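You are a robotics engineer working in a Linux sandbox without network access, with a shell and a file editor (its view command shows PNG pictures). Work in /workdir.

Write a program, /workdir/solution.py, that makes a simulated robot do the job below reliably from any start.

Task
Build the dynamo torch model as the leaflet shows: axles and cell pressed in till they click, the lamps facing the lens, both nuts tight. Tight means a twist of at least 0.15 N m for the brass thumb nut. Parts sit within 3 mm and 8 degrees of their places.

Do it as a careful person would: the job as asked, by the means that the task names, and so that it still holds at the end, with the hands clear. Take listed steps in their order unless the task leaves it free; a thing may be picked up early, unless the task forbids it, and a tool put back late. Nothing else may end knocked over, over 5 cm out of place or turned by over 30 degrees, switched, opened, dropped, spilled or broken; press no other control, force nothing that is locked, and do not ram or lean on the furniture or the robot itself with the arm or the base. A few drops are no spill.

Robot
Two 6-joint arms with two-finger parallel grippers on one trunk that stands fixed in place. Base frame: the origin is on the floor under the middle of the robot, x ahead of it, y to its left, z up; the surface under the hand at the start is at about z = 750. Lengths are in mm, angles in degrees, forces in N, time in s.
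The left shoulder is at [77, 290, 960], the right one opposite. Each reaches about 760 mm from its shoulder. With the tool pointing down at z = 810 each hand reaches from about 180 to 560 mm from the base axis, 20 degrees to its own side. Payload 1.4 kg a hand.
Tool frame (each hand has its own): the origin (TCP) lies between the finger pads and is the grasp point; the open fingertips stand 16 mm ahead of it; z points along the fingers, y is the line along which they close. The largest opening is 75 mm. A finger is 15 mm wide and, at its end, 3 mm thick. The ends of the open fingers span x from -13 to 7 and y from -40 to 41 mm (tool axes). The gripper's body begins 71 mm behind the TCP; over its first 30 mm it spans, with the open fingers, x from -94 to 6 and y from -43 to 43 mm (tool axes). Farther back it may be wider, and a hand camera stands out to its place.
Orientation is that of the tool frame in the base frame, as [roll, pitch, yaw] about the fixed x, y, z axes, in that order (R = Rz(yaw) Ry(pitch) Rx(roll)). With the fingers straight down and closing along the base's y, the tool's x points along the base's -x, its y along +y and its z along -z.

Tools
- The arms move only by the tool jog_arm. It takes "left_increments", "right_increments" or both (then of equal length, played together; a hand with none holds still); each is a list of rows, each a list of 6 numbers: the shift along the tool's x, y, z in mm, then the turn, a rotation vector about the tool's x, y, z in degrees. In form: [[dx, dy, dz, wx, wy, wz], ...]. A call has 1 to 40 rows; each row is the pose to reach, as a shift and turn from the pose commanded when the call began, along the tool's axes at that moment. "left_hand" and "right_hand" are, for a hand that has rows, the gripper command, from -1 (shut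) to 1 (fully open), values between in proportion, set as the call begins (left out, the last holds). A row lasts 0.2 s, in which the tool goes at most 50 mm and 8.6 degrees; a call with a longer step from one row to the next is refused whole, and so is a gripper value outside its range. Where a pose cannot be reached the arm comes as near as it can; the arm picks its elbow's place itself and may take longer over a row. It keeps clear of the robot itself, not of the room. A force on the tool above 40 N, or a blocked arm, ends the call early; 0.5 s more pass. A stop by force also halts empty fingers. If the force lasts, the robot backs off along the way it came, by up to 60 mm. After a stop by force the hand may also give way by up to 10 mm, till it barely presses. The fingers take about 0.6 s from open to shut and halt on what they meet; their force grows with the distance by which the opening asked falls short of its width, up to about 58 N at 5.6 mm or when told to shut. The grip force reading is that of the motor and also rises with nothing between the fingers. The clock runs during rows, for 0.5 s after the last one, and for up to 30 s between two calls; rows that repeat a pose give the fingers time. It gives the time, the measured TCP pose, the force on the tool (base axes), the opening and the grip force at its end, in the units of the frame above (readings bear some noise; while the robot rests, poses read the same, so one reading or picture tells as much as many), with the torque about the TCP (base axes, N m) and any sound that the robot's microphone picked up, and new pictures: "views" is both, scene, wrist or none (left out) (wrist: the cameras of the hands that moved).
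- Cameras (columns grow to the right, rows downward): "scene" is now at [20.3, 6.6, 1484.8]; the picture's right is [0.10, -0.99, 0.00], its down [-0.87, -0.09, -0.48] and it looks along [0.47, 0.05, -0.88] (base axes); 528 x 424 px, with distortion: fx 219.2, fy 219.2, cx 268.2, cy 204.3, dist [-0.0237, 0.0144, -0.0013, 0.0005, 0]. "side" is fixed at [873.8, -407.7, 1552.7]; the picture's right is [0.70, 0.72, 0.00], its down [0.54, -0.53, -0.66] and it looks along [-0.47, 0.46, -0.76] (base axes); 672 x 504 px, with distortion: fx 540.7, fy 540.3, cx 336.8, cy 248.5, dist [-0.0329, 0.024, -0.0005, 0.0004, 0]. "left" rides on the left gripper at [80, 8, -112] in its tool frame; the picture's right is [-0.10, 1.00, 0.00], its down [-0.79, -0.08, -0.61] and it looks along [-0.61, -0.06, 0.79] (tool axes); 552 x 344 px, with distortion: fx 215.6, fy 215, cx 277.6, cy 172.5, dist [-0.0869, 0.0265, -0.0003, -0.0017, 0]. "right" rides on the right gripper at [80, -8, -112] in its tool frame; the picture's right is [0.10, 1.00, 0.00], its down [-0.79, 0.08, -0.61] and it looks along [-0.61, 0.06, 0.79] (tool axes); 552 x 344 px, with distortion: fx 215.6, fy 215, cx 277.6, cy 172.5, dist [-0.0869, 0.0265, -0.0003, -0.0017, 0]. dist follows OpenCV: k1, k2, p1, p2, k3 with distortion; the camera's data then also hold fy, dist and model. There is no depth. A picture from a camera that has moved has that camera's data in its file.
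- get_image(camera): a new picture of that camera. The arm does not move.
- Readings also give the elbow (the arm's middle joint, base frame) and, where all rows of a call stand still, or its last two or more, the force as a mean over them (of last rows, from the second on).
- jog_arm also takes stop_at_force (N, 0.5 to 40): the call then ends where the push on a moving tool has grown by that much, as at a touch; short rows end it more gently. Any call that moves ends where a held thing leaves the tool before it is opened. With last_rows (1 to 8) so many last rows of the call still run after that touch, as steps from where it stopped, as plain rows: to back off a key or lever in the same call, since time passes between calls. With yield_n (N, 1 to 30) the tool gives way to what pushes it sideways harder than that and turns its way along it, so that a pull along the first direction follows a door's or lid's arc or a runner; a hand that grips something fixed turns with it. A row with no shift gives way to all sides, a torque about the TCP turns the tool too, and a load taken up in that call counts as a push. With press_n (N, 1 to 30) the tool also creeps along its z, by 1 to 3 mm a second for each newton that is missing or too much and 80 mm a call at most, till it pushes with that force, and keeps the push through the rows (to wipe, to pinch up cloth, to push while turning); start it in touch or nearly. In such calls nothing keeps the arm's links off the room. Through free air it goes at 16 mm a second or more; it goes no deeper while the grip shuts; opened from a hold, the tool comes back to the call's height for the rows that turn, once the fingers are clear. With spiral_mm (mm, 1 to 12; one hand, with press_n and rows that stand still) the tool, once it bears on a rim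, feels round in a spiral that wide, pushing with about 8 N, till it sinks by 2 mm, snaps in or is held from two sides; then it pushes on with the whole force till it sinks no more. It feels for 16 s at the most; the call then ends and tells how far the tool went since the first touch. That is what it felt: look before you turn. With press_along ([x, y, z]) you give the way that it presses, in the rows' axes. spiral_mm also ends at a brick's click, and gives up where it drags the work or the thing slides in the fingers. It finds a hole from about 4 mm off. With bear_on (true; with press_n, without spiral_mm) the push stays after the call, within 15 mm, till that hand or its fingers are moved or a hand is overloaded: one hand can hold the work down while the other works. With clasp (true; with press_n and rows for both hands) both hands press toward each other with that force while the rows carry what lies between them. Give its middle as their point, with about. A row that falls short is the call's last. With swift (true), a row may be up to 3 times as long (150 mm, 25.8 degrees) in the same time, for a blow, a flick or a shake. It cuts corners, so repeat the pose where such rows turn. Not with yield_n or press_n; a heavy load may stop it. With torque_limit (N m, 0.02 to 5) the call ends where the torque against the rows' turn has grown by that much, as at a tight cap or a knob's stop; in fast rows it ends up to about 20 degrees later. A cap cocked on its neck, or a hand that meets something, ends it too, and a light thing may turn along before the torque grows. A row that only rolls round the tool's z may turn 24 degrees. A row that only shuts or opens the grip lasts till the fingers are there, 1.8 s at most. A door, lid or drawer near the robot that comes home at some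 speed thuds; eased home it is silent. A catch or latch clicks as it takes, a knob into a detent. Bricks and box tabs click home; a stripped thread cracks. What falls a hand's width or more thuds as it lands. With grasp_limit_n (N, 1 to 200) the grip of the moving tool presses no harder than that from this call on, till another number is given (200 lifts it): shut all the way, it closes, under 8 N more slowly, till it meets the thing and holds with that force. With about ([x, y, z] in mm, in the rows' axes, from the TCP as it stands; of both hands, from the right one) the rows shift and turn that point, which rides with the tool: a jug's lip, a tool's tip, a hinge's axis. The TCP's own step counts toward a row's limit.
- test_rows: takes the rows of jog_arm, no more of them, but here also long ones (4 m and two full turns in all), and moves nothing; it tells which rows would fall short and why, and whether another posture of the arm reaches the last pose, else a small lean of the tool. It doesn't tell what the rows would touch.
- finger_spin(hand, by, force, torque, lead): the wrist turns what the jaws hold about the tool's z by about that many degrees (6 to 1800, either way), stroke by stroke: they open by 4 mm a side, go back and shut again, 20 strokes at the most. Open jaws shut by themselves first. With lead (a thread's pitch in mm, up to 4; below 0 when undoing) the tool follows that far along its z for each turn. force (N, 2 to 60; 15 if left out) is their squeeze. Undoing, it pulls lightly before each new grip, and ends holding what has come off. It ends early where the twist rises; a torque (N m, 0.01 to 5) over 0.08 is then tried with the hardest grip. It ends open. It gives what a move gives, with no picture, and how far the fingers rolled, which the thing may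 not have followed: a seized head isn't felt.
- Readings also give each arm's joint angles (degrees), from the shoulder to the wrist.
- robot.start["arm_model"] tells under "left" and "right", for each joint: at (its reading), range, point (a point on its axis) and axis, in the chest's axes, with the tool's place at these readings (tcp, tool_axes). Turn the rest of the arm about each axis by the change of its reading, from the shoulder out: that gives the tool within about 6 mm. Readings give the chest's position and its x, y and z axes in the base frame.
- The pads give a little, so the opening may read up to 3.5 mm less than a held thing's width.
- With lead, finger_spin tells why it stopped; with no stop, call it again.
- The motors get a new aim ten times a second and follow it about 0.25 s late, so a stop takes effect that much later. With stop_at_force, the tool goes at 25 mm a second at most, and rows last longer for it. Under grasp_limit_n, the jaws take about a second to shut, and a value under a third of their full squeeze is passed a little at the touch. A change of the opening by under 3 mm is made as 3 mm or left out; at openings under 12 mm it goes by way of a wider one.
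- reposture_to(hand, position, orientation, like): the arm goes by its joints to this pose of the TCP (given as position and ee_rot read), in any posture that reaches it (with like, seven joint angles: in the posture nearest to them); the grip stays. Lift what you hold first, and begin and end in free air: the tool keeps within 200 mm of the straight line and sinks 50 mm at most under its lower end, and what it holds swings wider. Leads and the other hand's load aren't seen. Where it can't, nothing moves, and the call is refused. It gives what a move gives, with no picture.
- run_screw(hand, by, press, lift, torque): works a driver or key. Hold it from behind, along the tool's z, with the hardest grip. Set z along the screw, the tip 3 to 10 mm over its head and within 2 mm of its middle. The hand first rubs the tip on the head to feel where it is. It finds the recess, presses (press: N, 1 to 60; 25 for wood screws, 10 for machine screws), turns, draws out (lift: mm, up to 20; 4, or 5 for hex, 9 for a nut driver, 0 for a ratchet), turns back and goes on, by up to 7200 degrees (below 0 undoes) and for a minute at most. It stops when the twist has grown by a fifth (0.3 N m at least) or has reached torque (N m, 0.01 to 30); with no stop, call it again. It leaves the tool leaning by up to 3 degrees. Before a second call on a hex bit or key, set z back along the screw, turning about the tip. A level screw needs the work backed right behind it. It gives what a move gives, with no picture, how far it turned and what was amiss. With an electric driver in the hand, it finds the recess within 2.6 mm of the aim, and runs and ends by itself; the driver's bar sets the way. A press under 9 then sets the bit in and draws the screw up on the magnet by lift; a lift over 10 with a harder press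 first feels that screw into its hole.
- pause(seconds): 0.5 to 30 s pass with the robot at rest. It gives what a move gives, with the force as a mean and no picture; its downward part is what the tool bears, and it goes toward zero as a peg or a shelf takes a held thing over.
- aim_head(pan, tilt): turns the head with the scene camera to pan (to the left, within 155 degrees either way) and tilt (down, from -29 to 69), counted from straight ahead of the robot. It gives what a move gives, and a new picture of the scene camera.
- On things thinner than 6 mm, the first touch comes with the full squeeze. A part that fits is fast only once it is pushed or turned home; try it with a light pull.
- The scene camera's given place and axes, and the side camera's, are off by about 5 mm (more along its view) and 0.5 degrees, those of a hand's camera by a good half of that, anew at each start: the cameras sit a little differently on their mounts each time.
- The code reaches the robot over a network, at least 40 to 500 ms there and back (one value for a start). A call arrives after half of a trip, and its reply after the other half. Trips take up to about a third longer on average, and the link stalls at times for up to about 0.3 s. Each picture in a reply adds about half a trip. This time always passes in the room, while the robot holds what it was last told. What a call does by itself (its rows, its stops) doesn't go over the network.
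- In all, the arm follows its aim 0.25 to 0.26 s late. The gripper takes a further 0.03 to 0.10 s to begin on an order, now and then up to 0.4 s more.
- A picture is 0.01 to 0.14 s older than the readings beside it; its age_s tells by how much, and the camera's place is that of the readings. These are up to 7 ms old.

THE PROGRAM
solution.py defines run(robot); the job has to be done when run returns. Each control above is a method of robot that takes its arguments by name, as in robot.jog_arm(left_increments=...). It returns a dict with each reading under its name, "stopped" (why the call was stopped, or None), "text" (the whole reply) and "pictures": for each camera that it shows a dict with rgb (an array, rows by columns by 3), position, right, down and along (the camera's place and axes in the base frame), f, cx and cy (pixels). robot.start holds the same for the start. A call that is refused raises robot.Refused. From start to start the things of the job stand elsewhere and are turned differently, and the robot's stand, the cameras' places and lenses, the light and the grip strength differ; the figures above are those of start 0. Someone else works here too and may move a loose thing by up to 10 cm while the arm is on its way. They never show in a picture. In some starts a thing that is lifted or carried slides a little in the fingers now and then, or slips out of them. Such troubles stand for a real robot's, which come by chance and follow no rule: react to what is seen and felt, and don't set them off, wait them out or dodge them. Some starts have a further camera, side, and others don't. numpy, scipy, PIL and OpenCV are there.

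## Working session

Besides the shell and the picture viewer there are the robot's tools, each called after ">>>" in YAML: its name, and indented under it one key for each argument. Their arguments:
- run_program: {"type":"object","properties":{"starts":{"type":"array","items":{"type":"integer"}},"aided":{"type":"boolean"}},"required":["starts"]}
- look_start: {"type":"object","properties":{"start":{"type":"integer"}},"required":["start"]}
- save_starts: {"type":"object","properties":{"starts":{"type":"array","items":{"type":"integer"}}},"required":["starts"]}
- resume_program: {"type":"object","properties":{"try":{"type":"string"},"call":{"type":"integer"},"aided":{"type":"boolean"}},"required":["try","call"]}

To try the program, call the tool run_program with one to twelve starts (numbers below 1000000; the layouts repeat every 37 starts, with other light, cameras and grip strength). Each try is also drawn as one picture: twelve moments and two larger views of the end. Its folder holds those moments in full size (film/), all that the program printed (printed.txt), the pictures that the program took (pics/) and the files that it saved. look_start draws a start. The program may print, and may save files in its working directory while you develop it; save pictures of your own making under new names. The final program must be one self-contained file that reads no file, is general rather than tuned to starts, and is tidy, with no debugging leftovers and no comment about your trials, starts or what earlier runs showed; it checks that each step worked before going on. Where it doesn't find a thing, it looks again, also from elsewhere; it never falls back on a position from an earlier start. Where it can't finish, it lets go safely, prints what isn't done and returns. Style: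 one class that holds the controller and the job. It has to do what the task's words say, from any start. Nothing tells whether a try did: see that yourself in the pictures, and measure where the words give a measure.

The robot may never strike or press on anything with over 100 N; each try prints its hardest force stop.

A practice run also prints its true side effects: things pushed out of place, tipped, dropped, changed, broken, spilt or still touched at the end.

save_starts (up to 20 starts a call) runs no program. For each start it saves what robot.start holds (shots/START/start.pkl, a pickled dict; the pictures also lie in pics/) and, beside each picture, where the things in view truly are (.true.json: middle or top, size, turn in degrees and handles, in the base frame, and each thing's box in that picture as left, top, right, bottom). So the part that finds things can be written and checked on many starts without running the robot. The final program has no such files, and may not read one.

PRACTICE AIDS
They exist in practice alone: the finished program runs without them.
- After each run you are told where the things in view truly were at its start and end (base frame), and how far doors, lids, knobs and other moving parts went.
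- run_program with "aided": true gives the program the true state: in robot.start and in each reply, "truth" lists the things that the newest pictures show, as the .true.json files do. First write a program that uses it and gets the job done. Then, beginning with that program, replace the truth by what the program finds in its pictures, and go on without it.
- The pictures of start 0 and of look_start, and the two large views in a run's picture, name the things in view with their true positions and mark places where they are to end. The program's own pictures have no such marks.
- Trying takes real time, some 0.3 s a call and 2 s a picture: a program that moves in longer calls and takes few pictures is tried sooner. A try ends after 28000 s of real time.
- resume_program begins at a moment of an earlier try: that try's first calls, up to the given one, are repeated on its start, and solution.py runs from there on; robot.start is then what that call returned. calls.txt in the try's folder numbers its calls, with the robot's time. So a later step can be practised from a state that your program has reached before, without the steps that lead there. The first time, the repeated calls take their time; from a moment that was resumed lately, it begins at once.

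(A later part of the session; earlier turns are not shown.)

```bash
cd /workdir; cut -c1-190 runs/059_start200/log.txt; ls runs/059_start200/dbg
```

```text
08:11 #567 t765 cpu1 STEP 7 yellow gear try 0
#567 PLAN yellow gear left SEAT merit 5.6 w22 pitch 0 -> 0 tcp [ 0.  0. 26.] from [464. 415. 760.] to [370. 163. 810.] cpu 0.1
   #570 sight m1.11 [ 0.5  0.4  0.  -0.   0.   0. ] [([467.0, 415.0, 769.0], 0)]
   #573 closed 20.0 57.3
   #578 lean 0.71 [12.34  0.13] tilt 13.2 []
   #580 grip 0.40 n113 [ 0.9 -0.4 -0.1  0.   0.1 -0. ] slid 0.44 
    clicked [-4.7  0.8 -7.5  0.3  0.9 -0. ] [-1.0, 0.8, 29.1] load 30.7
   #624 inspected yellow gear m1.32 [339. 322. 769.] t0 flat
#624 PLAN yellow gear left SEAT merit 5.6 w22 pitch 0 -> 0 tcp [ 0.  0. 26.] from [339. 322. 760.] to [371. 164. 810.] cpu 0.1
   #627 sight m1.07 [-0.8  0.4  0.   0.   0.  -0. ] [([341.0, 323.0, 769.0], 0)]
   #630 closed 20.8 58.1
   #635 lean 0.74 [-0.04 -0.42] tilt 0.6 []
   #637 grip 0.58 n160 [-0.5 -0.1 -0.4  0.   0.  -0. ] slid 0.63 
    peck aim [-0.  -0.1  0. ] at [ 0.2 -0.7 -1.6 -0.1] (3.3, 2.6, 645)
    peck aim [-0.1  0.3 -0. ] at [ 0.2  0.3  0.1 -0.1] (2.9, 2.9, 654)
   #659 lean 0.71 [-0.82 -1.07] tilt 1.4 []
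   #661 grip 0.66 n184 [-0.1 -0.2 -0.1  0.   0.3 -0. ] slid 0.65 
   #661 case 0.82 [ 1.3 -1.6 -0.1 -0.  -0.1 -0. ]
    peck aim [-0.7 -0.  -0. ] at [-0.6  0.2 -3.1  0.1] (-0.6, -0.3, 667)
    ENGAGED 0
    slid [ 0.2 -0.3  0.  -0.1  0.1 -0.2] [0.0, -0.2, 5.3] load 3.6
   #675 pressed [ 0.2 -0.3  0.  -0.1  0.1 -0.2] (-0.6, -0.3, 667)
    straight [-0.4 -0.1  1.4  0.2 -0.  -0.2]
   #682 verify m1.38 [-0.8 -0.3  0.3 -0.3  0.3  0. ] [([371.0, 165.0, 819.0], 0)]
08:15 #682 t930 cpu6 STEP 8 white pinion try 0
#682 PLAN white pinion left SEAT merit 5.4 w22 pitch 0 -> 0 tcp [-0.  0. -9.] from [391. 376. 774.] to [385. 110. 823.] cpu 0.2
   #685 sight m1.02 [ 0.6  0.6  0.   0.  -0.   0. ] [([394.0, 377.0, 767.0], 0)]
   #689 closed 22.1 58.3
   #694 lean 0.73 [ 0.05 -0.34] tilt 0.5 [1]
   #696 grip 0.53 n36 [-0.3 -0.3 -0.  -0.  -0.   0. ] slid 0.58 
    peck aim [-0.  -0.1  0. ] at [ 0.4 -0.5 -5.8 -0.1] (0.7, -0.6, 704)
    ENGAGED 0
    slid [ 0.   0.2 -0.8 -0.1 -0.3  0.2] [-0.4, 0.3, 5.6] load 3.4
   #712 pressed [ 0.   0.2 -0.8 -0.1 -0.3  0.2] (0.7, -0.6, 704)
    straight [-0.6 -0.4 -0.  -0.4 -0.8  0.1]
   #717 verify m0.77 [-0.1  0.1  0.1 -0.3 -0.1 -0. ] [([385.0, 113.0, 816.0], 0)]
END #719 t985 cpu8 rss228
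0570_sight_yellow_gear.jpg
0578_lean0.jpg
0578_lean1.jpg
0580_grip.jpg
0624_insp0_yellow_gear.jpg
0624_insp1_yellow_gear.jpg
0624_insp2_yellow_gear.jpg
0627_sight_yellow_gear.jpg
0635_lean0.jpg
0635_lean1.jpg
0637_grip.jpg
0659_lean0.jpg
0659_lean1.jpg
0661_case.jpg
0661_grip.jpg
0682_verify_yellow_gear.jpg
0685_sight_white_pinion.jpg
0694_lean0.jpg
0694_lean1.jpg
0696_grip.jpg
0717_verify_white_pinion.jpg
```

```bash
cd /workdir && python finalize.py && python -c "import solution" && cp solution.py sol_060_final.py && rm -rf src_060 && cp -r src src_060
```

```text
unused in adopt self
field never read seen
field never read place
2455 lines
```

>>> run_program:
  starts: [212,213,214,215,216,217,218,219,220,221,222,223]

```text
start 212: the program ran to its end; ended at 1739 s after 1089 calls; force stops 0; side effects: none; picture: runs/060_start212/film.png
truly, at the start (base frame, mm): torch model case middle [405.0, 95.0, 805.0], turned -90.0 degrees; toothed lever middle [285.0, 360.0, 765.0], turned -86.0 degrees; black pinion middle [424.0, 447.0, 772.0], turned -116.0 degrees; copper coil middle [426.0, 367.0, 766.0], turned 39.0 degrees; model flywheel middle [574.0, 283.0, 766.0], turned 47.0 degrees; short white pinion middle [267.0, 235.0, 767.0], turned -55.0 degrees; yellow gear middle [535.0, 410.0, 769.0], turned 141.0 degrees; red switch block middle [565.0, -45.0, 770.0], turned -24.0 degrees; lamp board middle [308.0, -119.0, 780.0], turned -110.0 degrees; model reflector middle [257.0, -247.0, 778.0], turned -132.0 degrees; model lens middle [387.0, -245.0, 780.0], turned -90.0 degrees; spacer sleeve middle [493.0, -127.0, 784.0], turned 153.0 degrees; spacer sleeve middle [437.0, -270.0, 784.0], turned 69.0 degrees; clear cover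 middle [542.0, 95.0, 776.0], turned -90.0 degrees; steel axle middle [537.0, -120.0, 787.0], turned -90.0 degrees; steel axle middle [537.0, -175.0, 787.0], turned -90.0 degrees
truly, at the end (base frame, mm): torch model case middle [404.0, 95.0, 805.0], turned -90.0 degrees; toothed lever middle [380.0, 133.0, 791.0], turned -90.0 degrees; black pinion middle [421.0, 165.0, 798.0], turned 41.0 degrees; copper coil middle [435.0, 113.0, 792.0], turned -64.0 degrees; model flywheel middle [436.0, 113.0, 803.0], turned 168.0 degrees; short white pinion middle [435.0, 113.0, 816.0], turned -128.0 degrees; yellow gear middle [421.0, 165.0, 819.0], turned -143.0 degrees; red switch block middle [380.0, 37.0, 796.0], turned -90.0 degrees; lamp board middle [416.0, 7.0, 806.0], turned -90.0 degrees; model reflector middle [417.0, -16.0, 804.0], turned -90.0 degrees; model lens middle [416.0, -38.0, 806.0], turned -89.0 degrees; spacer sleeve middle [416.0, 223.0, 810.0], turned 109.0 degrees; spacer sleeve middle [417.0, 34.0, 810.0], turned 115.0 degrees; clear cover middle [416.0, 128.0, 836.0], turned 90.0 degrees; steel axle middle [380.0, 80.0, 805.0], turned -75.0 degrees; steel axle middle [421.0, 165.0, 805.0], turned 74.0 degrees
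The torch is built.

start 213: the program ran to its end; ended at 1892 s after 1098 calls; force stops 0; side effects: none; picture: runs/060_start213/film.png
truly, at the start (base frame, mm): torch model case middle [405.0, -5.0, 805.0], turned -90.0 degrees; toothed lever middle [316.0, 263.0, 765.0], turned -90.0 degrees; black pinion middle [360.0, 363.0, 772.0], turned -26.0 degrees; copper coil middle [256.0, 141.0, 766.0], turned -59.0 degrees; model flywheel middle [559.0, 174.0, 766.0], turned -52.0 degrees; short white pinion middle [233.0, 26.0, 762.0], turned 159.0 degrees; yellow gear middle [517.0, 315.0, 769.0], turned -90.0 degrees; red switch block middle [266.0, -124.0, 770.0], turned 145.0 degrees; lamp board middle [387.0, -219.0, 780.0], turned -90.0 degrees; model reflector middle [318.0, -342.0, 778.0], turned 173.0 degrees; model lens middle [387.0, -345.0, 780.0], turned -90.0 degrees; spacer sleeve middle [482.0, -193.0, 784.0], turned -14.0 degrees; spacer sleeve middle [466.0, -323.0, 784.0], turned -177.0 degrees; clear cover middle [542.0, -5.0, 776.0], turned -90.0 degrees; steel axle middle [537.0, -220.0, 787.0], turned -90.0 degrees; steel axle middle [537.0, -275.0, 787.0], turned -90.0 degrees
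truly, at the end (base frame, mm): torch model case middle [404.0, -5.0, 805.0], turned -90.0 degrees; toothed lever middle [380.0, 33.0, 791.0], turned -90.0 degrees; black pinion middle [421.0, 65.0, 798.0], turned 6.0 degrees; copper coil middle [435.0, 14.0, 792.0], turned -135.0 degrees; model flywheel middle [436.0, 13.0, 803.0], turned -69.0 degrees; short white pinion middle [435.0, 13.0, 816.0], turned -156.0 degrees; yellow gear middle [421.0, 65.0, 819.0], turned 1.0 degrees; red switch block middle [380.0, -62.0, 796.0], turned 90.0 degrees; lamp board middle [416.0, -93.0, 806.0], turned -90.0 degrees; model reflector middle [416.0, -116.0, 804.0], turned -90.0 degrees; model lens middle [416.0, -138.0, 806.0], turned -90.0 degrees; spacer sleeve middle [417.0, -66.0, 810.0], turned 131.0 degrees; spacer sleeve middle [416.0, 124.0, 810.0], turned 168.0 degrees; clear cover middle [415.0, 28.0, 836.0], turned -90.0 degrees; steel axle middle [435.0, 13.0, 805.0], turned 105.0 degrees; steel axle middle [421.0, 65.0, 805.0], turned -45.0 degrees
The torch is built.

start 214: the program ran to its end; ended at 2418 s after 1486 calls; force stops 0; side effects: none; picture: runs/060_start214/film.png
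truly, at the start (base frame, mm): torch model case middle [355.0, 145.0, 805.0], turned -90.0 degrees; toothed lever middle [260.0, 412.0, 765.0], turned -164.0 degrees; black pinion middle [390.0, 538.0, 761.0], turned 176.0 degrees; copper coil middle [392.0, 360.0, 766.0], turned -90.0 degrees; model flywheel middle [540.0, 388.0, 764.0], turned -148.0 degrees; short white pinion middle [219.0, 138.0, 767.0], turned 155.0 degrees; yellow gear middle [431.0, 450.0, 769.0], turned -171.0 degrees; red switch block middle [237.0, 26.0, 770.0], turned -34.0 degrees; lamp board middle [245.0, -66.0, 780.0], turned 71.0 degrees; model reflector middle [405.0, -147.0, 778.0], turned -140.0 degrees; model lens middle [337.0, -195.0, 780.0], turned -90.0 degrees; spacer sleeve middle [422.0, -70.0, 784.0], turned -90.0 degrees; spacer sleeve middle [474.0, -260.0, 757.0], turned 175.0 degrees; clear cover middle [492.0, 145.0, 776.0], turned -90.0 degrees; steel axle middle [487.0, -70.0, 787.0], turned -90.0 degrees; steel axle middle [487.0, -125.0, 787.0], turned -90.0 degrees
truly, at the end (base frame, mm): torch model case middle [355.0, 145.0, 805.0], turned -90.0 degrees; toothed lever middle [331.0, 183.0, 791.0], turned -90.0 degrees; black pinion middle [373.0, 215.0, 798.0], turned 113.0 degrees; copper coil middle [387.0, 163.0, 792.0], turned 166.0 degrees; model flywheel middle [386.0, 163.0, 803.0], turned 167.0 degrees; short white pinion middle [386.0, 163.0, 816.0], turned 43.0 degrees; yellow gear middle [372.0, 215.0, 819.0], turned -61.0 degrees; red switch block middle [331.0, 87.0, 796.0], turned -90.0 degrees; lamp board middle [367.0, 56.0, 806.0], turned -90.0 degrees; model reflector middle [367.0, 34.0, 804.0], turned -90.0 degrees; model lens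 middle [367.0, 12.0, 806.0], turned -90.0 degrees; spacer sleeve middle [368.0, 273.0, 810.0], turned -67.0 degrees; spacer sleeve middle [367.0, 83.0, 810.0], turned -143.0 degrees; clear cover middle [367.0, 177.0, 836.0], turned -90.0 degrees; steel axle middle [372.0, 215.0, 805.0], turned -60.0 degrees; steel axle middle [331.0, 130.0, 805.0], turned -30.0 degrees
Setback at 1268 s: no way to move the reflector
Setback at 2081 s: the nut is no longer where it was
The torch is built.

start 215: the program ran to its end; ended at 2266 s after 1233 calls; force stops 0; side effects: none; picture: runs/060_start215/film.png
truly, at the start (base frame, mm): torch model case middle [355.0, 195.0, 805.0], turned -90.0 degrees; toothed lever middle [266.0, 463.0, 765.0], turned -90.0 degrees; black pinion middle [367.0, 535.0, 772.0], turned -90.0 degrees; copper coil middle [206.0, 321.0, 766.0], turned -144.0 degrees; model flywheel middle [469.0, 419.0, 766.0], turned -85.0 degrees; short white pinion middle [386.0, 397.0, 767.0], turned -55.0 degrees; yellow gear middle [467.0, 515.0, 769.0], turned -90.0 degrees; red switch block middle [238.0, 5.0, 770.0], turned 13.0 degrees; lamp board middle [337.0, -19.0, 780.0], turned -90.0 degrees; model reflector middle [200.0, -172.0, 778.0], turned 15.0 degrees; model lens middle [337.0, -145.0, 780.0], turned -90.0 degrees; spacer sleeve middle [277.0, -36.0, 784.0], turned -85.0 degrees; spacer sleeve middle [456.0, -65.0, 784.0], turned -86.0 degrees; clear cover middle [492.0, 195.0, 776.0], turned -90.0 degrees; steel axle middle [487.0, -20.0, 787.0], turned -90.0 degrees; steel axle middle [487.0, -75.0, 787.0], turned -90.0 degrees
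truly, at the end (base frame, mm): torch model case middle [355.0, 195.0, 805.0], turned -90.0 degrees; toothed lever middle [330.0, 233.0, 791.0], turned -90.0 degrees; black pinion middle [372.0, 265.0, 798.0], turned 61.0 degrees; copper coil middle [386.0, 213.0, 792.0], turned -69.0 degrees; model flywheel middle [386.0, 213.0, 803.0], turned 122.0 degrees; short white pinion middle [386.0, 213.0, 816.0], turned -100.0 degrees; yellow gear middle [372.0, 265.0, 819.0], turned -45.0 degrees; red switch block middle [331.0, 137.0, 796.0], turned 90.0 degrees; lamp board middle [367.0, 106.0, 806.0], turned -91.0 degrees; model reflector middle [367.0, 84.0, 804.0], turned -90.0 degrees; model lens middle [366.0, 62.0, 806.0], turned -90.0 degrees; spacer sleeve middle [368.0, 323.0, 810.0], turned -86.0 degrees; spacer sleeve middle [367.0, 133.0, 810.0], turned -100.0 degrees; clear cover middle [368.0, 228.0, 836.0], turned -90.0 degrees; steel axle middle [372.0, 265.0, 805.0], turned -59.0 degrees; steel axle middle [387.0, 213.0, 805.0], turned -106.0 degrees
Setback at 1903 s: the nut is no longer where it was
Setback at 1931 s: the nut is no longer where it was
The torch is built.

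start 216: the program ran to its end; ended at 1883 s after 1119 calls; force stops 0; side effects: none; picture: runs/060_start216/film.png
truly, at the start (base frame, mm): torch model case middle [386.0, 44.0, 805.0], turned 83.0 degrees; toothed lever middle [335.0, 295.0, 765.0], turned -103.0 degrees; black pinion middle [409.0, 416.0, 772.0], turned 80.0 degrees; copper coil middle [462.0, 255.0, 766.0], turned -125.0 degrees; model flywheel middle [577.0, 260.0, 766.0], turned -90.0 degrees; short white pinion middle [654.0, 346.0, 761.0], turned 92.0 degrees; yellow gear middle [567.0, 365.0, 769.0], turned -90.0 degrees; red switch block middle [310.0, -188.0, 770.0], turned 112.0 degrees; lamp board middle [437.0, -169.0, 780.0], turned -90.0 degrees; model reflector middle [475.0, -353.0, 774.0], turned -143.0 degrees; model lens middle [437.0, -295.0, 780.0], turned -90.0 degrees; spacer sleeve middle [546.0, -146.0, 784.0], turned 123.0 degrees; spacer sleeve middle [475.0, -262.0, 784.0], turned -144.0 degrees; clear cover middle [592.0, 45.0, 776.0], turned -90.0 degrees; steel axle middle [587.0, -170.0, 787.0], turned -90.0 degrees; steel axle middle [587.0, -225.0, 787.0], turned -90.0 degrees
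truly, at the end (base frame, mm): torch model case middle [386.0, 44.0, 805.0], turned 83.0 degrees; toothed lever middle [404.0, 4.0, 791.0], turned 82.0 degrees; black pinion middle [360.0, -22.0, 798.0], turned 60.0 degrees; copper coil middle [352.0, 30.0, 792.0], turned -101.0 degrees; model flywheel middle [352.0, 31.0, 803.0], turned -157.0 degrees; short white pinion middle [352.0, 31.0, 816.0], turned 150.0 degrees; yellow gear middle [359.0, -22.0, 819.0], turned 42.0 degrees; red switch block middle [417.0, 98.0, 796.0], turned 82.0 degrees; lamp board middle [385.0, 134.0, 806.0], turned 83.0 degrees; model reflector middle [389.0, 157.0, 804.0], turned 83.0 degrees; model lens middle [392.0, 179.0, 806.0], turned -97.0 degrees; spacer sleeve middle [382.0, 108.0, 810.0], turned 141.0 degrees; spacer sleeve middle [358.0, -81.0, 810.0], turned 177.0 degrees; clear cover middle [370.0, 13.0, 836.0], turned -97.0 degrees; steel axle middle [352.0, 30.0, 805.0], turned 143.0 degrees; steel axle middle [360.0, -23.0, 805.0], turned 158.0 degrees
Setback at 378 s: the axle is no longer where it was
Setback at 498 s: the black pinion is no longer where it was
The torch is built.

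start 217: the program ran to its end; ended at 4880 s after 2734 calls; force stops 0; side effects: none; picture: runs/060_start217/film.png
truly, at the start (base frame, mm): torch model case middle [405.0, 45.0, 805.0], turned -90.0 degrees; toothed lever middle [309.0, 302.0, 765.0], turned -5.0 degrees; black pinion middle [459.0, 454.0, 761.0], turned -3.0 degrees; copper coil middle [431.0, 236.0, 766.0], turned -86.0 degrees; model flywheel middle [588.0, 270.0, 764.0], turned 167.0 degrees; short white pinion middle [222.0, 56.0, 761.0], turned -80.0 degrees; yellow gear middle [517.0, 365.0, 769.0], turned -90.0 degrees; red switch block middle [292.0, -72.0, 770.0], turned 126.0 degrees; lamp board middle [439.0, -168.0, 780.0], turned -179.0 degrees; model reflector middle [553.0, -332.0, 778.0], turned 108.0 degrees; model lens middle [387.0, -295.0, 780.0], turned -90.0 degrees; spacer sleeve middle [333.0, -195.0, 784.0], turned 111.0 degrees; spacer sleeve middle [334.0, -370.0, 757.0], turned 179.0 degrees; clear cover middle [542.0, 45.0, 776.0], turned -90.0 degrees; steel axle middle [537.0, -170.0, 787.0], turned -90.0 degrees; steel axle middle [537.0, -225.0, 787.0], turned -90.0 degrees
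truly, at the end (base frame, mm): torch model case middle [405.0, 45.0, 805.0], turned -90.0 degrees; toothed lever middle [382.0, 83.0, 791.0], turned -91.0 degrees; black pinion middle [423.0, 115.0, 798.0], turned -80.0 degrees; copper coil middle [437.0, 63.0, 792.0], turned 123.0 degrees; model flywheel middle [437.0, 64.0, 803.0], turned -70.0 degrees; short white pinion middle [436.0, 63.0, 816.0], turned 85.0 degrees; yellow gear middle [423.0, 115.0, 819.0], turned 106.0 degrees; red switch block middle [381.0, -13.0, 796.0], turned -90.0 degrees; lamp board middle [417.0, -44.0, 806.0], turned -90.0 degrees; model reflector middle [417.0, -67.0, 804.0], turned -91.0 degrees; model lens middle [418.0, -88.0, 806.0], turned -90.0 degrees; spacer sleeve middle [417.0, 173.0, 810.0], turned 7.0 degrees; spacer sleeve middle [418.0, -16.0, 810.0], turned 137.0 degrees; clear cover middle [489.0, 93.0, 781.0], turned 90.0 degrees; steel axle middle [423.0, 115.0, 805.0], turned -45.0 degrees; steel axle middle [437.0, 63.0, 805.0], turned -45.0 degrees
Setback at 369 s: the axle is no longer where it was
Setback at 704 s: the flywheel slipped out of the fingers
Setback at 704 s: the left arm was stopped: stopped in row 1 (left hand): the held thing left the tool; the commanded pose is now the measured one
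Setback at 1096 s: the cell slipped out of the fingers
Setback at 1372 s: the sleeve is no longer where it was
Setback at 1658 s: the cover slipped out of the fingers
Setback at 1938 s: the cover was not found
Setback at 2197 s: the cover was not found
Setback at 2483 s: the cover was not found
Setback at 2686 s: the cover was not found
Setback at 2961 s: the cover was not found
Setback at 3163 s: the cover was not found
Setback at 3373 s: the cover was not found
Setback at 3575 s: no way to move the cover
Setback at 3800 s: the cover was not found
Setback at 3881 s: no way to move the cover
Setback at 4111 s: the cover was not found
Setback at 4172 s: no way to move the cover
Setback at 4464 s: the cover was not found
Setback at 4539 s: no way to move the cover
Setback at 4552 s: no way to move the cover
Setback at 4565 s: no way to move the cover
Setback at 4579 s: no way to move the cover
Setback at 4805 s: the cover was not found
Setback at 4866 s: no way to move the cover
Not done: cover, nut, nut

start 218: the program ran to its end; ended at 2048 s after 1253 calls; force stops 0; side effects: none; picture: runs/060_start218/film.png
truly, at the start (base frame, mm): torch model case middle [355.0, 195.0, 805.0], turned -90.0 degrees; toothed lever middle [254.0, 510.0, 765.0], turned -58.0 degrees; black pinion middle [386.0, 569.0, 772.0], turned -7.0 degrees; copper coil middle [392.0, 410.0, 766.0], turned -90.0 degrees; model flywheel middle [499.0, 393.0, 766.0], turned -139.0 degrees; short white pinion middle [194.0, 351.0, 767.0], turned 58.0 degrees; yellow gear middle [513.0, 509.0, 769.0], turned -84.0 degrees; red switch block middle [486.0, 48.0, 770.0], turned 8.0 degrees; lamp board middle [284.0, 2.0, 780.0], turned 33.0 degrees; model reflector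 middle [270.0, -83.0, 778.0], turned -147.0 degrees; model lens middle [337.0, -145.0, 780.0], turned -90.0 degrees; spacer sleeve middle [431.0, 10.0, 784.0], turned -131.0 degrees; spacer sleeve middle [445.0, -105.0, 784.0], turned -176.0 degrees; clear cover middle [492.0, 195.0, 776.0], turned -90.0 degrees; steel axle middle [487.0, -20.0, 787.0], turned -90.0 degrees; steel axle middle [487.0, -75.0, 787.0], turned -90.0 degrees
truly, at the end (base frame, mm): torch model case middle [355.0, 195.0, 805.0], turned -90.0 degrees; toothed lever middle [332.0, 232.0, 791.0], turned -91.0 degrees; black pinion middle [373.0, 265.0, 798.0], turned 172.0 degrees; copper coil middle [387.0, 213.0, 792.0], turned -106.0 degrees; model flywheel middle [387.0, 214.0, 803.0], turned -89.0 degrees; short white pinion middle [387.0, 214.0, 816.0], turned -82.0 degrees; yellow gear middle [373.0, 265.0, 819.0], turned -12.0 degrees; red switch block middle [331.0, 138.0, 796.0], turned -90.0 degrees; lamp board middle [367.0, 107.0, 806.0], turned -90.0 degrees; model reflector middle [367.0, 84.0, 804.0], turned -90.0 degrees; model lens middle [367.0, 62.0, 806.0], turned -90.0 degrees; spacer sleeve middle [367.0, 323.0, 810.0], turned -119.0 degrees; spacer sleeve middle [367.0, 133.0, 810.0], turned 48.0 degrees; clear cover middle [367.0, 229.0, 836.0], turned -91.0 degrees; steel axle middle [373.0, 265.0, 805.0], turned 30.0 degrees; steel axle middle [387.0, 213.0, 805.0], turned -106.0 degrees
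Setback at 757 s: the flywheel slipped out of the fingers
Setback at 1070 s: the cell is no longer where it was
Setback at 1178 s: the cell slipped out of the fingers
Setback at 1796 s: the nut is no longer where it was
The torch is built.

start 219: the program ran to its end; ended at 2067 s after 1388 calls; force stops 0; side effects: none; picture: runs/060_start219/film.png
truly, at the start (base frame, mm): torch model case middle [352.0, -26.0, 805.0], turned -101.0 degrees; toothed lever middle [287.0, 257.0, 765.0], turned -120.0 degrees; black pinion middle [319.0, 363.0, 772.0], turned -19.0 degrees; copper coil middle [416.0, 211.0, 766.0], turned 49.0 degrees; model flywheel middle [527.0, 210.0, 766.0], turned -90.0 degrees; short white pinion middle [400.0, 304.0, 767.0], turned 61.0 degrees; yellow gear middle [576.0, 308.0, 769.0], turned 29.0 degrees; red switch block middle [570.0, -228.0, 770.0], turned -11.0 degrees; lamp board middle [339.0, -257.0, 780.0], turned 1.0 degrees; model reflector middle [229.0, -407.0, 760.0], turned -28.0 degrees; model lens middle [387.0, -345.0, 780.0], turned -90.0 degrees; spacer sleeve middle [503.0, -224.0, 784.0], turned -10.0 degrees; spacer sleeve middle [508.0, -292.0, 784.0], turned 35.0 degrees; clear cover middle [542.0, -5.0, 776.0], turned -90.0 degrees; steel axle middle [537.0, -220.0, 787.0], turned -90.0 degrees; steel axle middle [537.0, -275.0, 787.0], turned -90.0 degrees
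truly, at the end (base frame, mm): torch model case middle [352.0, -25.0, 805.0], turned -102.0 degrees; toothed lever middle [336.0, 16.0, 791.0], turned -102.0 degrees; black pinion middle [383.0, 39.0, 798.0], turned -59.0 degrees; copper coil middle [386.0, -14.0, 792.0], turned -114.0 degrees; model flywheel middle [387.0, -14.0, 803.0], turned 33.0 degrees; short white pinion middle [387.0, -14.0, 816.0], turned 159.0 degrees; yellow gear middle [382.0, 39.0, 819.0], turned -163.0 degrees; red switch block middle [318.0, -78.0, 796.0], turned 79.0 degrees; lamp board middle [346.0, -115.0, 806.0], turned -102.0 degrees; model reflector middle [342.0, -137.0, 804.0], turned -101.0 degrees; model lens middle [337.0, -159.0, 806.0], turned -102.0 degrees; spacer sleeve middle [390.0, 97.0, 810.0], turned 128.0 degrees; spacer sleeve middle [351.0, -89.0, 810.0], turned 9.0 degrees; clear cover middle [371.0, 5.0, 836.0], turned -102.0 degrees; steel axle middle [326.0, -36.0, 805.0], turned -11.0 degrees; steel axle middle [387.0, -14.0, 805.0], turned 53.0 degrees
Setback at 679 s: the white pinion has left its seat
Setback at 801 s: the white pinion has left its seat
The torch is built.

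start 220: the program ran to its end; ended at 2319 s after 1439 calls; force stops 0; side effects: none; picture: runs/060_start220/film.png
truly, at the start (base frame, mm): torch model case middle [409.0, 84.0, 805.0], turned -66.0 degrees; toothed lever middle [366.0, 363.0, 765.0], turned -90.0 degrees; black pinion middle [443.0, 469.0, 772.0], turned 50.0 degrees; copper coil middle [482.0, 300.0, 766.0], turned 76.0 degrees; model flywheel middle [618.0, 267.0, 766.0], turned -139.0 degrees; short white pinion middle [495.0, 415.0, 767.0], turned 73.0 degrees; yellow gear middle [596.0, 374.0, 769.0], turned 101.0 degrees; red switch block middle [325.0, -123.0, 770.0], turned -168.0 degrees; lamp board middle [437.0, -119.0, 780.0], turned -90.0 degrees; model reflector middle [368.0, -242.0, 778.0], turned -21.0 degrees; model lens middle [437.0, -245.0, 780.0], turned -90.0 degrees; spacer sleeve middle [405.0, -149.0, 784.0], turned -177.0 degrees; spacer sleeve middle [442.0, -302.0, 774.0], turned -141.0 degrees; clear cover middle [592.0, 95.0, 776.0], turned -90.0 degrees; steel axle middle [587.0, -120.0, 787.0], turned -90.0 degrees; steel axle middle [587.0, -175.0, 787.0], turned -90.0 degrees
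truly, at the end (base frame, mm): torch model case middle [409.0, 84.0, 805.0], turned -66.0 degrees; toothed lever middle [371.0, 108.0, 791.0], turned -66.0 degrees; black pinion middle [396.0, 154.0, 798.0], turned 10.0 degrees; copper coil middle [431.0, 113.0, 792.0], turned 64.0 degrees; model flywheel middle [431.0, 112.0, 803.0], turned -126.0 degrees; short white pinion middle [432.0, 112.0, 816.0], turned -142.0 degrees; yellow gear middle [397.0, 154.0, 819.0], turned -89.0 degrees; red switch block middle [411.0, 21.0, 796.0], turned 114.0 degrees; lamp board middle [455.0, 8.0, 806.0], turned -66.0 degrees; model reflector middle [466.0, -13.0, 804.0], turned -66.0 degrees; model lens middle [474.0, -34.0, 806.0], turned -67.0 degrees; spacer sleeve middle [369.0, 206.0, 810.0], turned -164.0 degrees; spacer sleeve middle [446.0, 32.0, 810.0], turned 106.0 degrees; clear cover middle [654.0, 95.0, 758.0], turned -90.0 degrees; steel axle middle [392.0, 60.0, 806.0], turned 84.0 degrees; steel axle middle [431.0, 113.0, 805.0], turned 24.0 degrees
Setback at 599 s: the axle did not go in
Setback at 757 s: the coil is no longer where it was
Setback at 1361 s: the sleeve is no longer where it was
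Setback at 1630 s: the cover was not caught
Setback at 1643 s: no way to move the cover
Setback at 1660 s: no way to move the cover
Setback at 1674 s: no way to move the cover
Setback at 1686 s: no way to move the cover
Setback at 1699 s: no way to move the cover
Setback at 1837 s: no way to move the cover
Setback at 1857 s: no way to move the cover
Setback at 1873 s: no way to move the cover
Setback at 1888 s: no way to move the cover
Setback at 1902 s: no way to move the cover
Setback at 1916 s: no way to move the cover
Setback at 1930 s: no way to move the cover
Setback at 1944 s: no way to move the cover
Setback at 1992 s: no way to move the cover
Setback at 2253 s: no way to move the cover
Setback at 2268 s: no way to move the cover
Setback at 2281 s: no way to move the cover
Setback at 2299 s: no way to move the cover
Setback at 2312 s: no way to move the cover
Not done: cover, nut, nut

start 221: the program ran to its end; ended at 1964 s after 1231 calls; force stops 0; side effects: none; picture: runs/060_start221/film.png
truly, at the start (base frame, mm): torch model case middle [370.0, 131.0, 805.0], turned -96.0 degrees; toothed lever middle [316.0, 413.0, 765.0], turned -90.0 degrees; black pinion middle [399.0, 511.0, 772.0], turned 17.0 degrees; copper coil middle [432.0, 363.0, 766.0], turned -8.0 degrees; model flywheel middle [513.0, 367.0, 766.0], turned -11.0 degrees; short white pinion middle [500.0, 280.0, 767.0], turned -83.0 degrees; yellow gear middle [517.0, 465.0, 769.0], turned -90.0 degrees; red switch block middle [229.0, -69.0, 765.0], turned -169.0 degrees; lamp board middle [419.0, -72.0, 780.0], turned 166.0 degrees; model reflector middle [236.0, -246.0, 768.0], turned 34.0 degrees; model lens middle [387.0, -195.0, 780.0], turned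 -90.0 degrees; spacer sleeve middle [461.0, -64.0, 784.0], turned -50.0 degrees; spacer sleeve middle [571.0, -138.0, 784.0], turned -170.0 degrees; clear cover middle [542.0, 145.0, 776.0], turned -90.0 degrees; steel axle middle [537.0, -70.0, 787.0], turned -90.0 degrees; steel axle middle [537.0, -125.0, 787.0], turned -90.0 degrees
truly, at the end (base frame, mm): torch model case middle [370.0, 132.0, 805.0], turned -96.0 degrees; toothed lever middle [350.0, 172.0, 791.0], turned -97.0 degrees; black pinion middle [394.0, 199.0, 798.0], turned -7.0 degrees; copper coil middle [403.0, 146.0, 792.0], turned -59.0 degrees; model flywheel middle [403.0, 146.0, 803.0], turned -3.0 degrees; short white pinion middle [403.0, 146.0, 816.0], turned 93.0 degrees; yellow gear middle [394.0, 199.0, 819.0], turned -172.0 degrees; red switch block middle [339.0, 77.0, 796.0], turned -96.0 degrees; lamp board middle [372.0, 43.0, 806.0], turned -96.0 degrees; model reflector middle [369.0, 19.0, 804.0], turned -95.0 degrees; model lens middle [367.0, -2.0, 806.0], turned -98.0 degrees; spacer sleeve middle [395.0, 257.0, 810.0], turned -18.0 degrees; spacer sleeve middle [375.0, 69.0, 810.0], turned -143.0 degrees; clear cover middle [384.0, 163.0, 836.0], turned -96.0 degrees; steel axle middle [344.0, 119.0, 805.0], turned 159.0 degrees; steel axle middle [403.0, 146.0, 805.0], turned -66.0 degrees
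Setback at 1040 s: the reflector is no longer where it was
Setback at 1298 s: the nut is no longer where it was
Setback at 1543 s: no way to move the nut
Setback at 1567 s: no way to move the nut
The torch is built.

start 222: the program ran to its end; ended at 3858 s after 2310 calls; force stops 0; side effects: none; picture: runs/060_start222/film.png
truly, at the start (base frame, mm): torch model case middle [455.0, 95.0, 805.0], turned -90.0 degrees; toothed lever middle [343.0, 355.0, 765.0], turned -113.0 degrees; black pinion middle [425.0, 470.0, 772.0], turned -155.0 degrees; copper coil middle [301.0, 202.0, 766.0], turned 34.0 degrees; model flywheel middle [631.0, 303.0, 766.0], turned -14.0 degrees; short white pinion middle [514.0, 284.0, 767.0], turned 179.0 degrees; yellow gear middle [631.0, 416.0, 769.0], turned 28.0 degrees; red switch block middle [294.0, -57.0, 770.0], turned 143.0 degrees; lamp board middle [474.0, -126.0, 780.0], turned -13.0 degrees; model reflector middle [258.0, -312.0, 760.0], turned 134.0 degrees; model lens middle [437.0, -245.0, 780.0], turned -90.0 degrees; spacer sleeve middle [358.0, -137.0, 784.0], turned 178.0 degrees; spacer sleeve middle [267.0, -162.0, 757.0], turned -100.0 degrees; clear cover middle [592.0, 95.0, 776.0], turned -90.0 degrees; steel axle middle [587.0, -120.0, 787.0], turned -90.0 degrees; steel axle middle [587.0, -175.0, 787.0], turned -90.0 degrees
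truly, at the end (base frame, mm): torch model case middle [454.0, 94.0, 805.0], turned -90.0 degrees; toothed lever middle [430.0, 132.0, 791.0], turned -91.0 degrees; black pinion middle [471.0, 164.0, 798.0], turned -15.0 degrees; copper coil middle [486.0, 112.0, 792.0], turned -72.0 degrees; model flywheel middle [486.0, 111.0, 803.0], turned 91.0 degrees; short white pinion middle [485.0, 112.0, 816.0], turned 24.0 degrees; yellow gear middle [471.0, 163.0, 819.0], turned -21.0 degrees; red switch block middle [429.0, 36.0, 796.0], turned 89.0 degrees; lamp board middle [465.0, 5.0, 806.0], turned -90.0 degrees; model reflector middle [465.0, -18.0, 804.0], turned -90.0 degrees; model lens middle [466.0, -39.0, 806.0], turned -90.0 degrees; spacer sleeve middle [466.0, 222.0, 810.0], turned 67.0 degrees; spacer sleeve middle [465.0, 33.0, 810.0], turned -114.0 degrees; clear cover middle [465.0, 127.0, 836.0], turned -90.0 degrees; steel axle middle [429.0, 79.0, 805.0], turned -60.0 degrees; steel axle middle [485.0, 112.0, 805.0], turned -89.0 degrees
Setback at 331 s: the axle is no longer where it was
Setback at 989 s: the left arm fell short
Setback at 1226 s: the right arm fell short
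Setback at 1302 s: the left arm fell short
Setback at 1335 s: the left arm fell short
Setback at 1397 s: the left arm fell short
Setback at 1438 s: the left arm fell short
Setback at 1808 s: the reflector was not caught
Setback at 1847 s: the reflector was not caught
Setback at 1883 s: the reflector was not caught
Setback at 2079 s: the reflector did not go in
Setback at 2507 s: the sleeve has left its seat
Setback at 2716 s: the sleeve has left its seat
Setback at 2754 s: the left arm fell short
Setback at 3134 s: the nut slipped out of the fingers
Setback at 3284 s: the nut has left its seat
Setback at 3336 s: the nut slipped out of the fingers
Setback at 3362 s: the nut is no longer where it was
The torch is built.

start 223: the program ran to its end; ended at 2426 s after 1611 calls; force stops 0; side effects: none; picture: runs/060_start223/film.png
truly, at the start (base frame, mm): torch model case middle [355.0, 145.0, 805.0], turned -90.0 degrees; toothed lever middle [275.0, 398.0, 765.0], turned -69.0 degrees; black pinion middle [162.0, 489.0, 761.0], turned -84.0 degrees; copper coil middle [392.0, 360.0, 766.0], turned -90.0 degrees; model flywheel middle [497.0, 295.0, 766.0], turned 89.0 degrees; short white pinion middle [380.0, 432.0, 767.0], turned -63.0 degrees; yellow gear middle [504.0, 418.0, 769.0], turned 55.0 degrees; red switch block middle [216.0, -1.0, 770.0], turned -126.0 degrees; lamp board middle [357.0, -46.0, 780.0], turned -99.0 degrees; model reflector middle [514.0, -260.0, 760.0], turned -79.0 degrees; model lens middle [337.0, -195.0, 780.0], turned -90.0 degrees; spacer sleeve middle [285.0, -103.0, 784.0], turned 24.0 degrees; spacer sleeve middle [278.0, -197.0, 784.0], turned 131.0 degrees; clear cover middle [492.0, 145.0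, 776.0], turned -90.0 degrees; steel axle middle [487.0, -70.0, 787.0], turned -90.0 degrees; steel axle middle [487.0, -125.0, 787.0], turned -90.0 degrees
truly, at the end (base frame, mm): torch model case middle [354.0, 145.0, 805.0], turned -90.0 degrees; toothed lever middle [330.0, 182.0, 791.0], turned -91.0 degrees; black pinion middle [371.0, 214.0, 798.0], turned -66.0 degrees; copper coil middle [386.0, 163.0, 792.0], turned 64.0 degrees; model flywheel middle [386.0, 162.0, 803.0], turned 149.0 degrees; short white pinion middle [385.0, 163.0, 816.0], turned -93.0 degrees; yellow gear middle [371.0, 215.0, 819.0], turned -96.0 degrees; red switch block middle [330.0, 86.0, 796.0], turned -90.0 degrees; lamp board middle [366.0, 56.0, 806.0], turned -90.0 degrees; model reflector middle [366.0, 32.0, 804.0], turned -90.0 degrees; model lens middle [366.0, 11.0, 806.0], turned -90.0 degrees; spacer sleeve middle [367.0, 273.0, 810.0], turned -67.0 degrees; spacer sleeve middle [367.0, 83.0, 810.0], turned -79.0 degrees; clear cover middle [366.0, 177.0, 836.0], turned -90.0 degrees; steel axle middle [371.0, 215.0, 806.0], turned -60.0 degrees; steel axle middle [386.0, 163.0, 805.0], turned 75.0 degrees
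Setback at 511 s: the coil is no longer where it was
Setback at 1025 s: the lever did not go in
Setback at 1901 s: the nut is no longer where it was
The torch is built.
```

```bash
cd /workdir
ls runs/060_start217/film runs/060_start220/film; ls runs/060_start217/pics | wc -l; cat t135.py t134.py; sed -n 20,62p src/d_models.py
```

```text
runs/060_start217/film:
00_0s.png
01_73s.png
02_223s.png
03_448s.png
04_842s.png
05_1162s.png
06_1778s.png
07_2455s.png
08_3029s.png
09_3536s.png
10_4354s.png
11_4880s.png

runs/060_start220/film:
00_0s.png
01_56s.png
02_121s.png
03_194s.png
04_318s.png
05_490s.png
06_764s.png
07_948s.png
08_1170s.png
09_1444s.png
10_1885s.png
11_2319s.png
1958
"""t135.py RUN a b scale: whole wrist pictures of calls a..b"""
import sys,glob,os,json,cv2,numpy as np
run,a,b=sys.argv[1],int(sys.argv[2]),int(sys.argv[3]); s=float(sys.argv[4]); most=int(sys.argv[5]) if len(sys.argv)>5 else 12
L=[l.split() for l in open(f'runs/{run}/calls.txt')]
gets=[(int(l[0]),l[1]) for l in L if 'get_image' in l]
F=sorted([f for f in glob.glob(f'runs/{run}/pics/*.json') if f.endswith(('left.json','right.json')) and not os.path.basename(f).startswith('000')],key=lambda f:int(os.path.basename(f).split('_')[0]))
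out=[]
for (n,t),f in zip(gets,F):
    if a<=n<=b:
        d=json.load(open(f)); im=cv2.resize(cv2.imread(f[:-5]+'.png'),None,fx=s,fy=s,interpolation=cv2.INTER_AREA)
        cv2.putText(im,f'{n} {t}s {f.split("_")[-1][:1]} {np.round(d["position"])}',(2,12),0,.45,(0,0,255)); out.append(im)
out=out[::1+(len(out)-1)//most]; c=int(1400/out[0].shape[1])
while len(out)%c: out.append(0*out[0])
cv2.imwrite('v/m.png',np.vstack([np.hstack(out[i:i+c]) for i in range(0,len(out),c)]))
"""t134.py RUN a b x y z r : crops of wrist pictures (calls a..b) around a base point, by the given camera pose"""
import sys,glob,os,json,cv2,numpy as np
from final import make_view,project,length
run,a,b=sys.argv[1],int(sys.argv[2]),int(sys.argv[3]); p=np.array([float(x) for x in sys.argv[4:7]]); r=float(sys.argv[7])
L=[l.split() for l in open(f'runs/{run}/calls.txt')]
gets=[(int(l[0]),l[1]) for l in L if 'get_image' in l]
F=sorted([f for f in glob.glob(f'runs/{run}/pics/*.json') if f.endswith(('left.json','right.json')) and not os.path.basename(f).startswith('000')],key=lambda f:int(os.path.basename(f).split('_')[0]))
out=[]
for (n,t),f in zip(gets,F):
    if a<=n<=b:
        d=json.load(open(f)); d['rgb']=cv2.imread(f[:-5]+'.png'); v=make_view(d); u=project(v,p); dist=length(v.pose[:3,3]-p)
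        if dist>330 or not(0<u[0]<552 and 0<u[1]<344): continue
        rr=r*215/dist; s=100/rr; M=np.array([[s,0,100-s*u[0]],[0,s,100-s*u[1]]])
        im=cv2.warpAffine(v.rgb,M,(200,200),flags=cv2.INTER_CUBIC); cv2.putText(im,f'{n} {t}s',(2,12),0,.45,(0,0,255)); out.append(im)
out=out[::1+len(out)//43]
while len(out)%7: out.append(np.zeros((200,200,3),np.uint8))
cv2.imwrite('v/m.png',np.vstack([np.hstack(out[i:i+7]) for i in range(0,len(out),7)]))
    return prism(circle(radius, *at), z0, z1, colour, [circle(bore, *at)] if bore else [])


def block(x0, x1, y0, y1, z0, z1, colour, wall=0.0, spacing=2.0):
    hollow = [oblong(x0 + wall, x1 - wall, y0 + wall, y1 - wall)] if wall else []
    return prism(oblong(x0, x1, y0, y1), z0, z1, colour, hollow, spacing=spacing)


def case_shape():
    outer, inner = oblong(-145.8, 145.8, -42.9, 67.7, 14.1), oblong(-142.7, 142.7, -39.8, 64.6, 10.9)
    rim = np.vstack([[4.2, -42.9], outer, [-75.6, -42.9], [-75.6, -39.8], inner[::-1], [4.2, -39.8]])
    holes = [circle(4.3, *at) for at in (HOLE_A, HOLE_B, HOLE_LEVER)]
    return [block(-155, 155, -78, 78, 2.4, FLOOR - 8, "brown", spacing=3),
            prism(outer, FLOOR - 8, FLOOR, "blue", holes, spacing=3),
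            prism(rim, FLOOR, FLOOR + 8.6, "blue", spacing=3),
            block(42.5, 74.2, -34.8, -13.4, FLOOR, FLOOR + 8.1, "blue", 2.6, 3),
            *(block(x0, x1, -16.1, 40.8, FLOOR, FLOOR + 10.9, "blue", 2.6, 3)
              for x0, x1 in ((77.0, 94.0), (99.1, 126.0), (128.3, 140.0))),
            disc(14.7, FLOOR, FLOOR + 7.7, "blue", 11.8, CELL_RING),
            *(disc(2.9, FLOOR, FLOOR + 64.5, "steel", at=at) for at in STUDS),
            *(disc(2.7, FLOOR - 8, FLOOR + 10.8, "steel", at=at) for at in ((-85.4, -47.7), (-82.8, -70.7)))]


CASE = case_shape()

# The board's frame lies on its top, with the axes of the robot's base when it stands square.
CUPS = ((132, -215), (132, -270), (132, -325))
BOARD = [block(-163, 177, -378, 378, -10, 0, "board", spacing=6),
         *(disc(8.6, 0, 16, "board", 5.6, at) for at in CUPS),
         *(disc(2.5, 0, 10, "board", at=(67, y)) for y in (-215, -270)),
         *(block(-46.7, 10.7, y - half, y + half, 0, 9, "board", 2.4)
           for y, half in ((-210, 8.4), (-275, 13.5), (-340, 6))),
         *(block(105, 169, y - 4, y + 4, 0, 14, "board") for y in (-60, 60))]
CLUTTER = [block(70, 300, -680, -433, -10, 16, "board"),
           disc(88, -10, 10, "red", at=(0, -540)), disc(55, -10, 40, "red", at=(0, -540)),
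           block(235, 420, 255, 460, -10, 70, "orange"), block(280, 600, -900, 900, -10, 500, "white")]
TABLE = block(-205, 235, -445, 460, -30, -10, "table", spacing=6)
BLANKET = block(-230, 235, -430, 460, 0, 52, "table", spacing=50)
STAND = block(-200, 166, -435, 435, 805, 866, "black", spacing=50)
OVERHANG = 12.0
COLUMNS = [disc(radius, 866, 1500, "black", at=(x, y)) for radius, x, y in ((78, 60, -300), (95, 0, 0), (78, 60, 300))]
```

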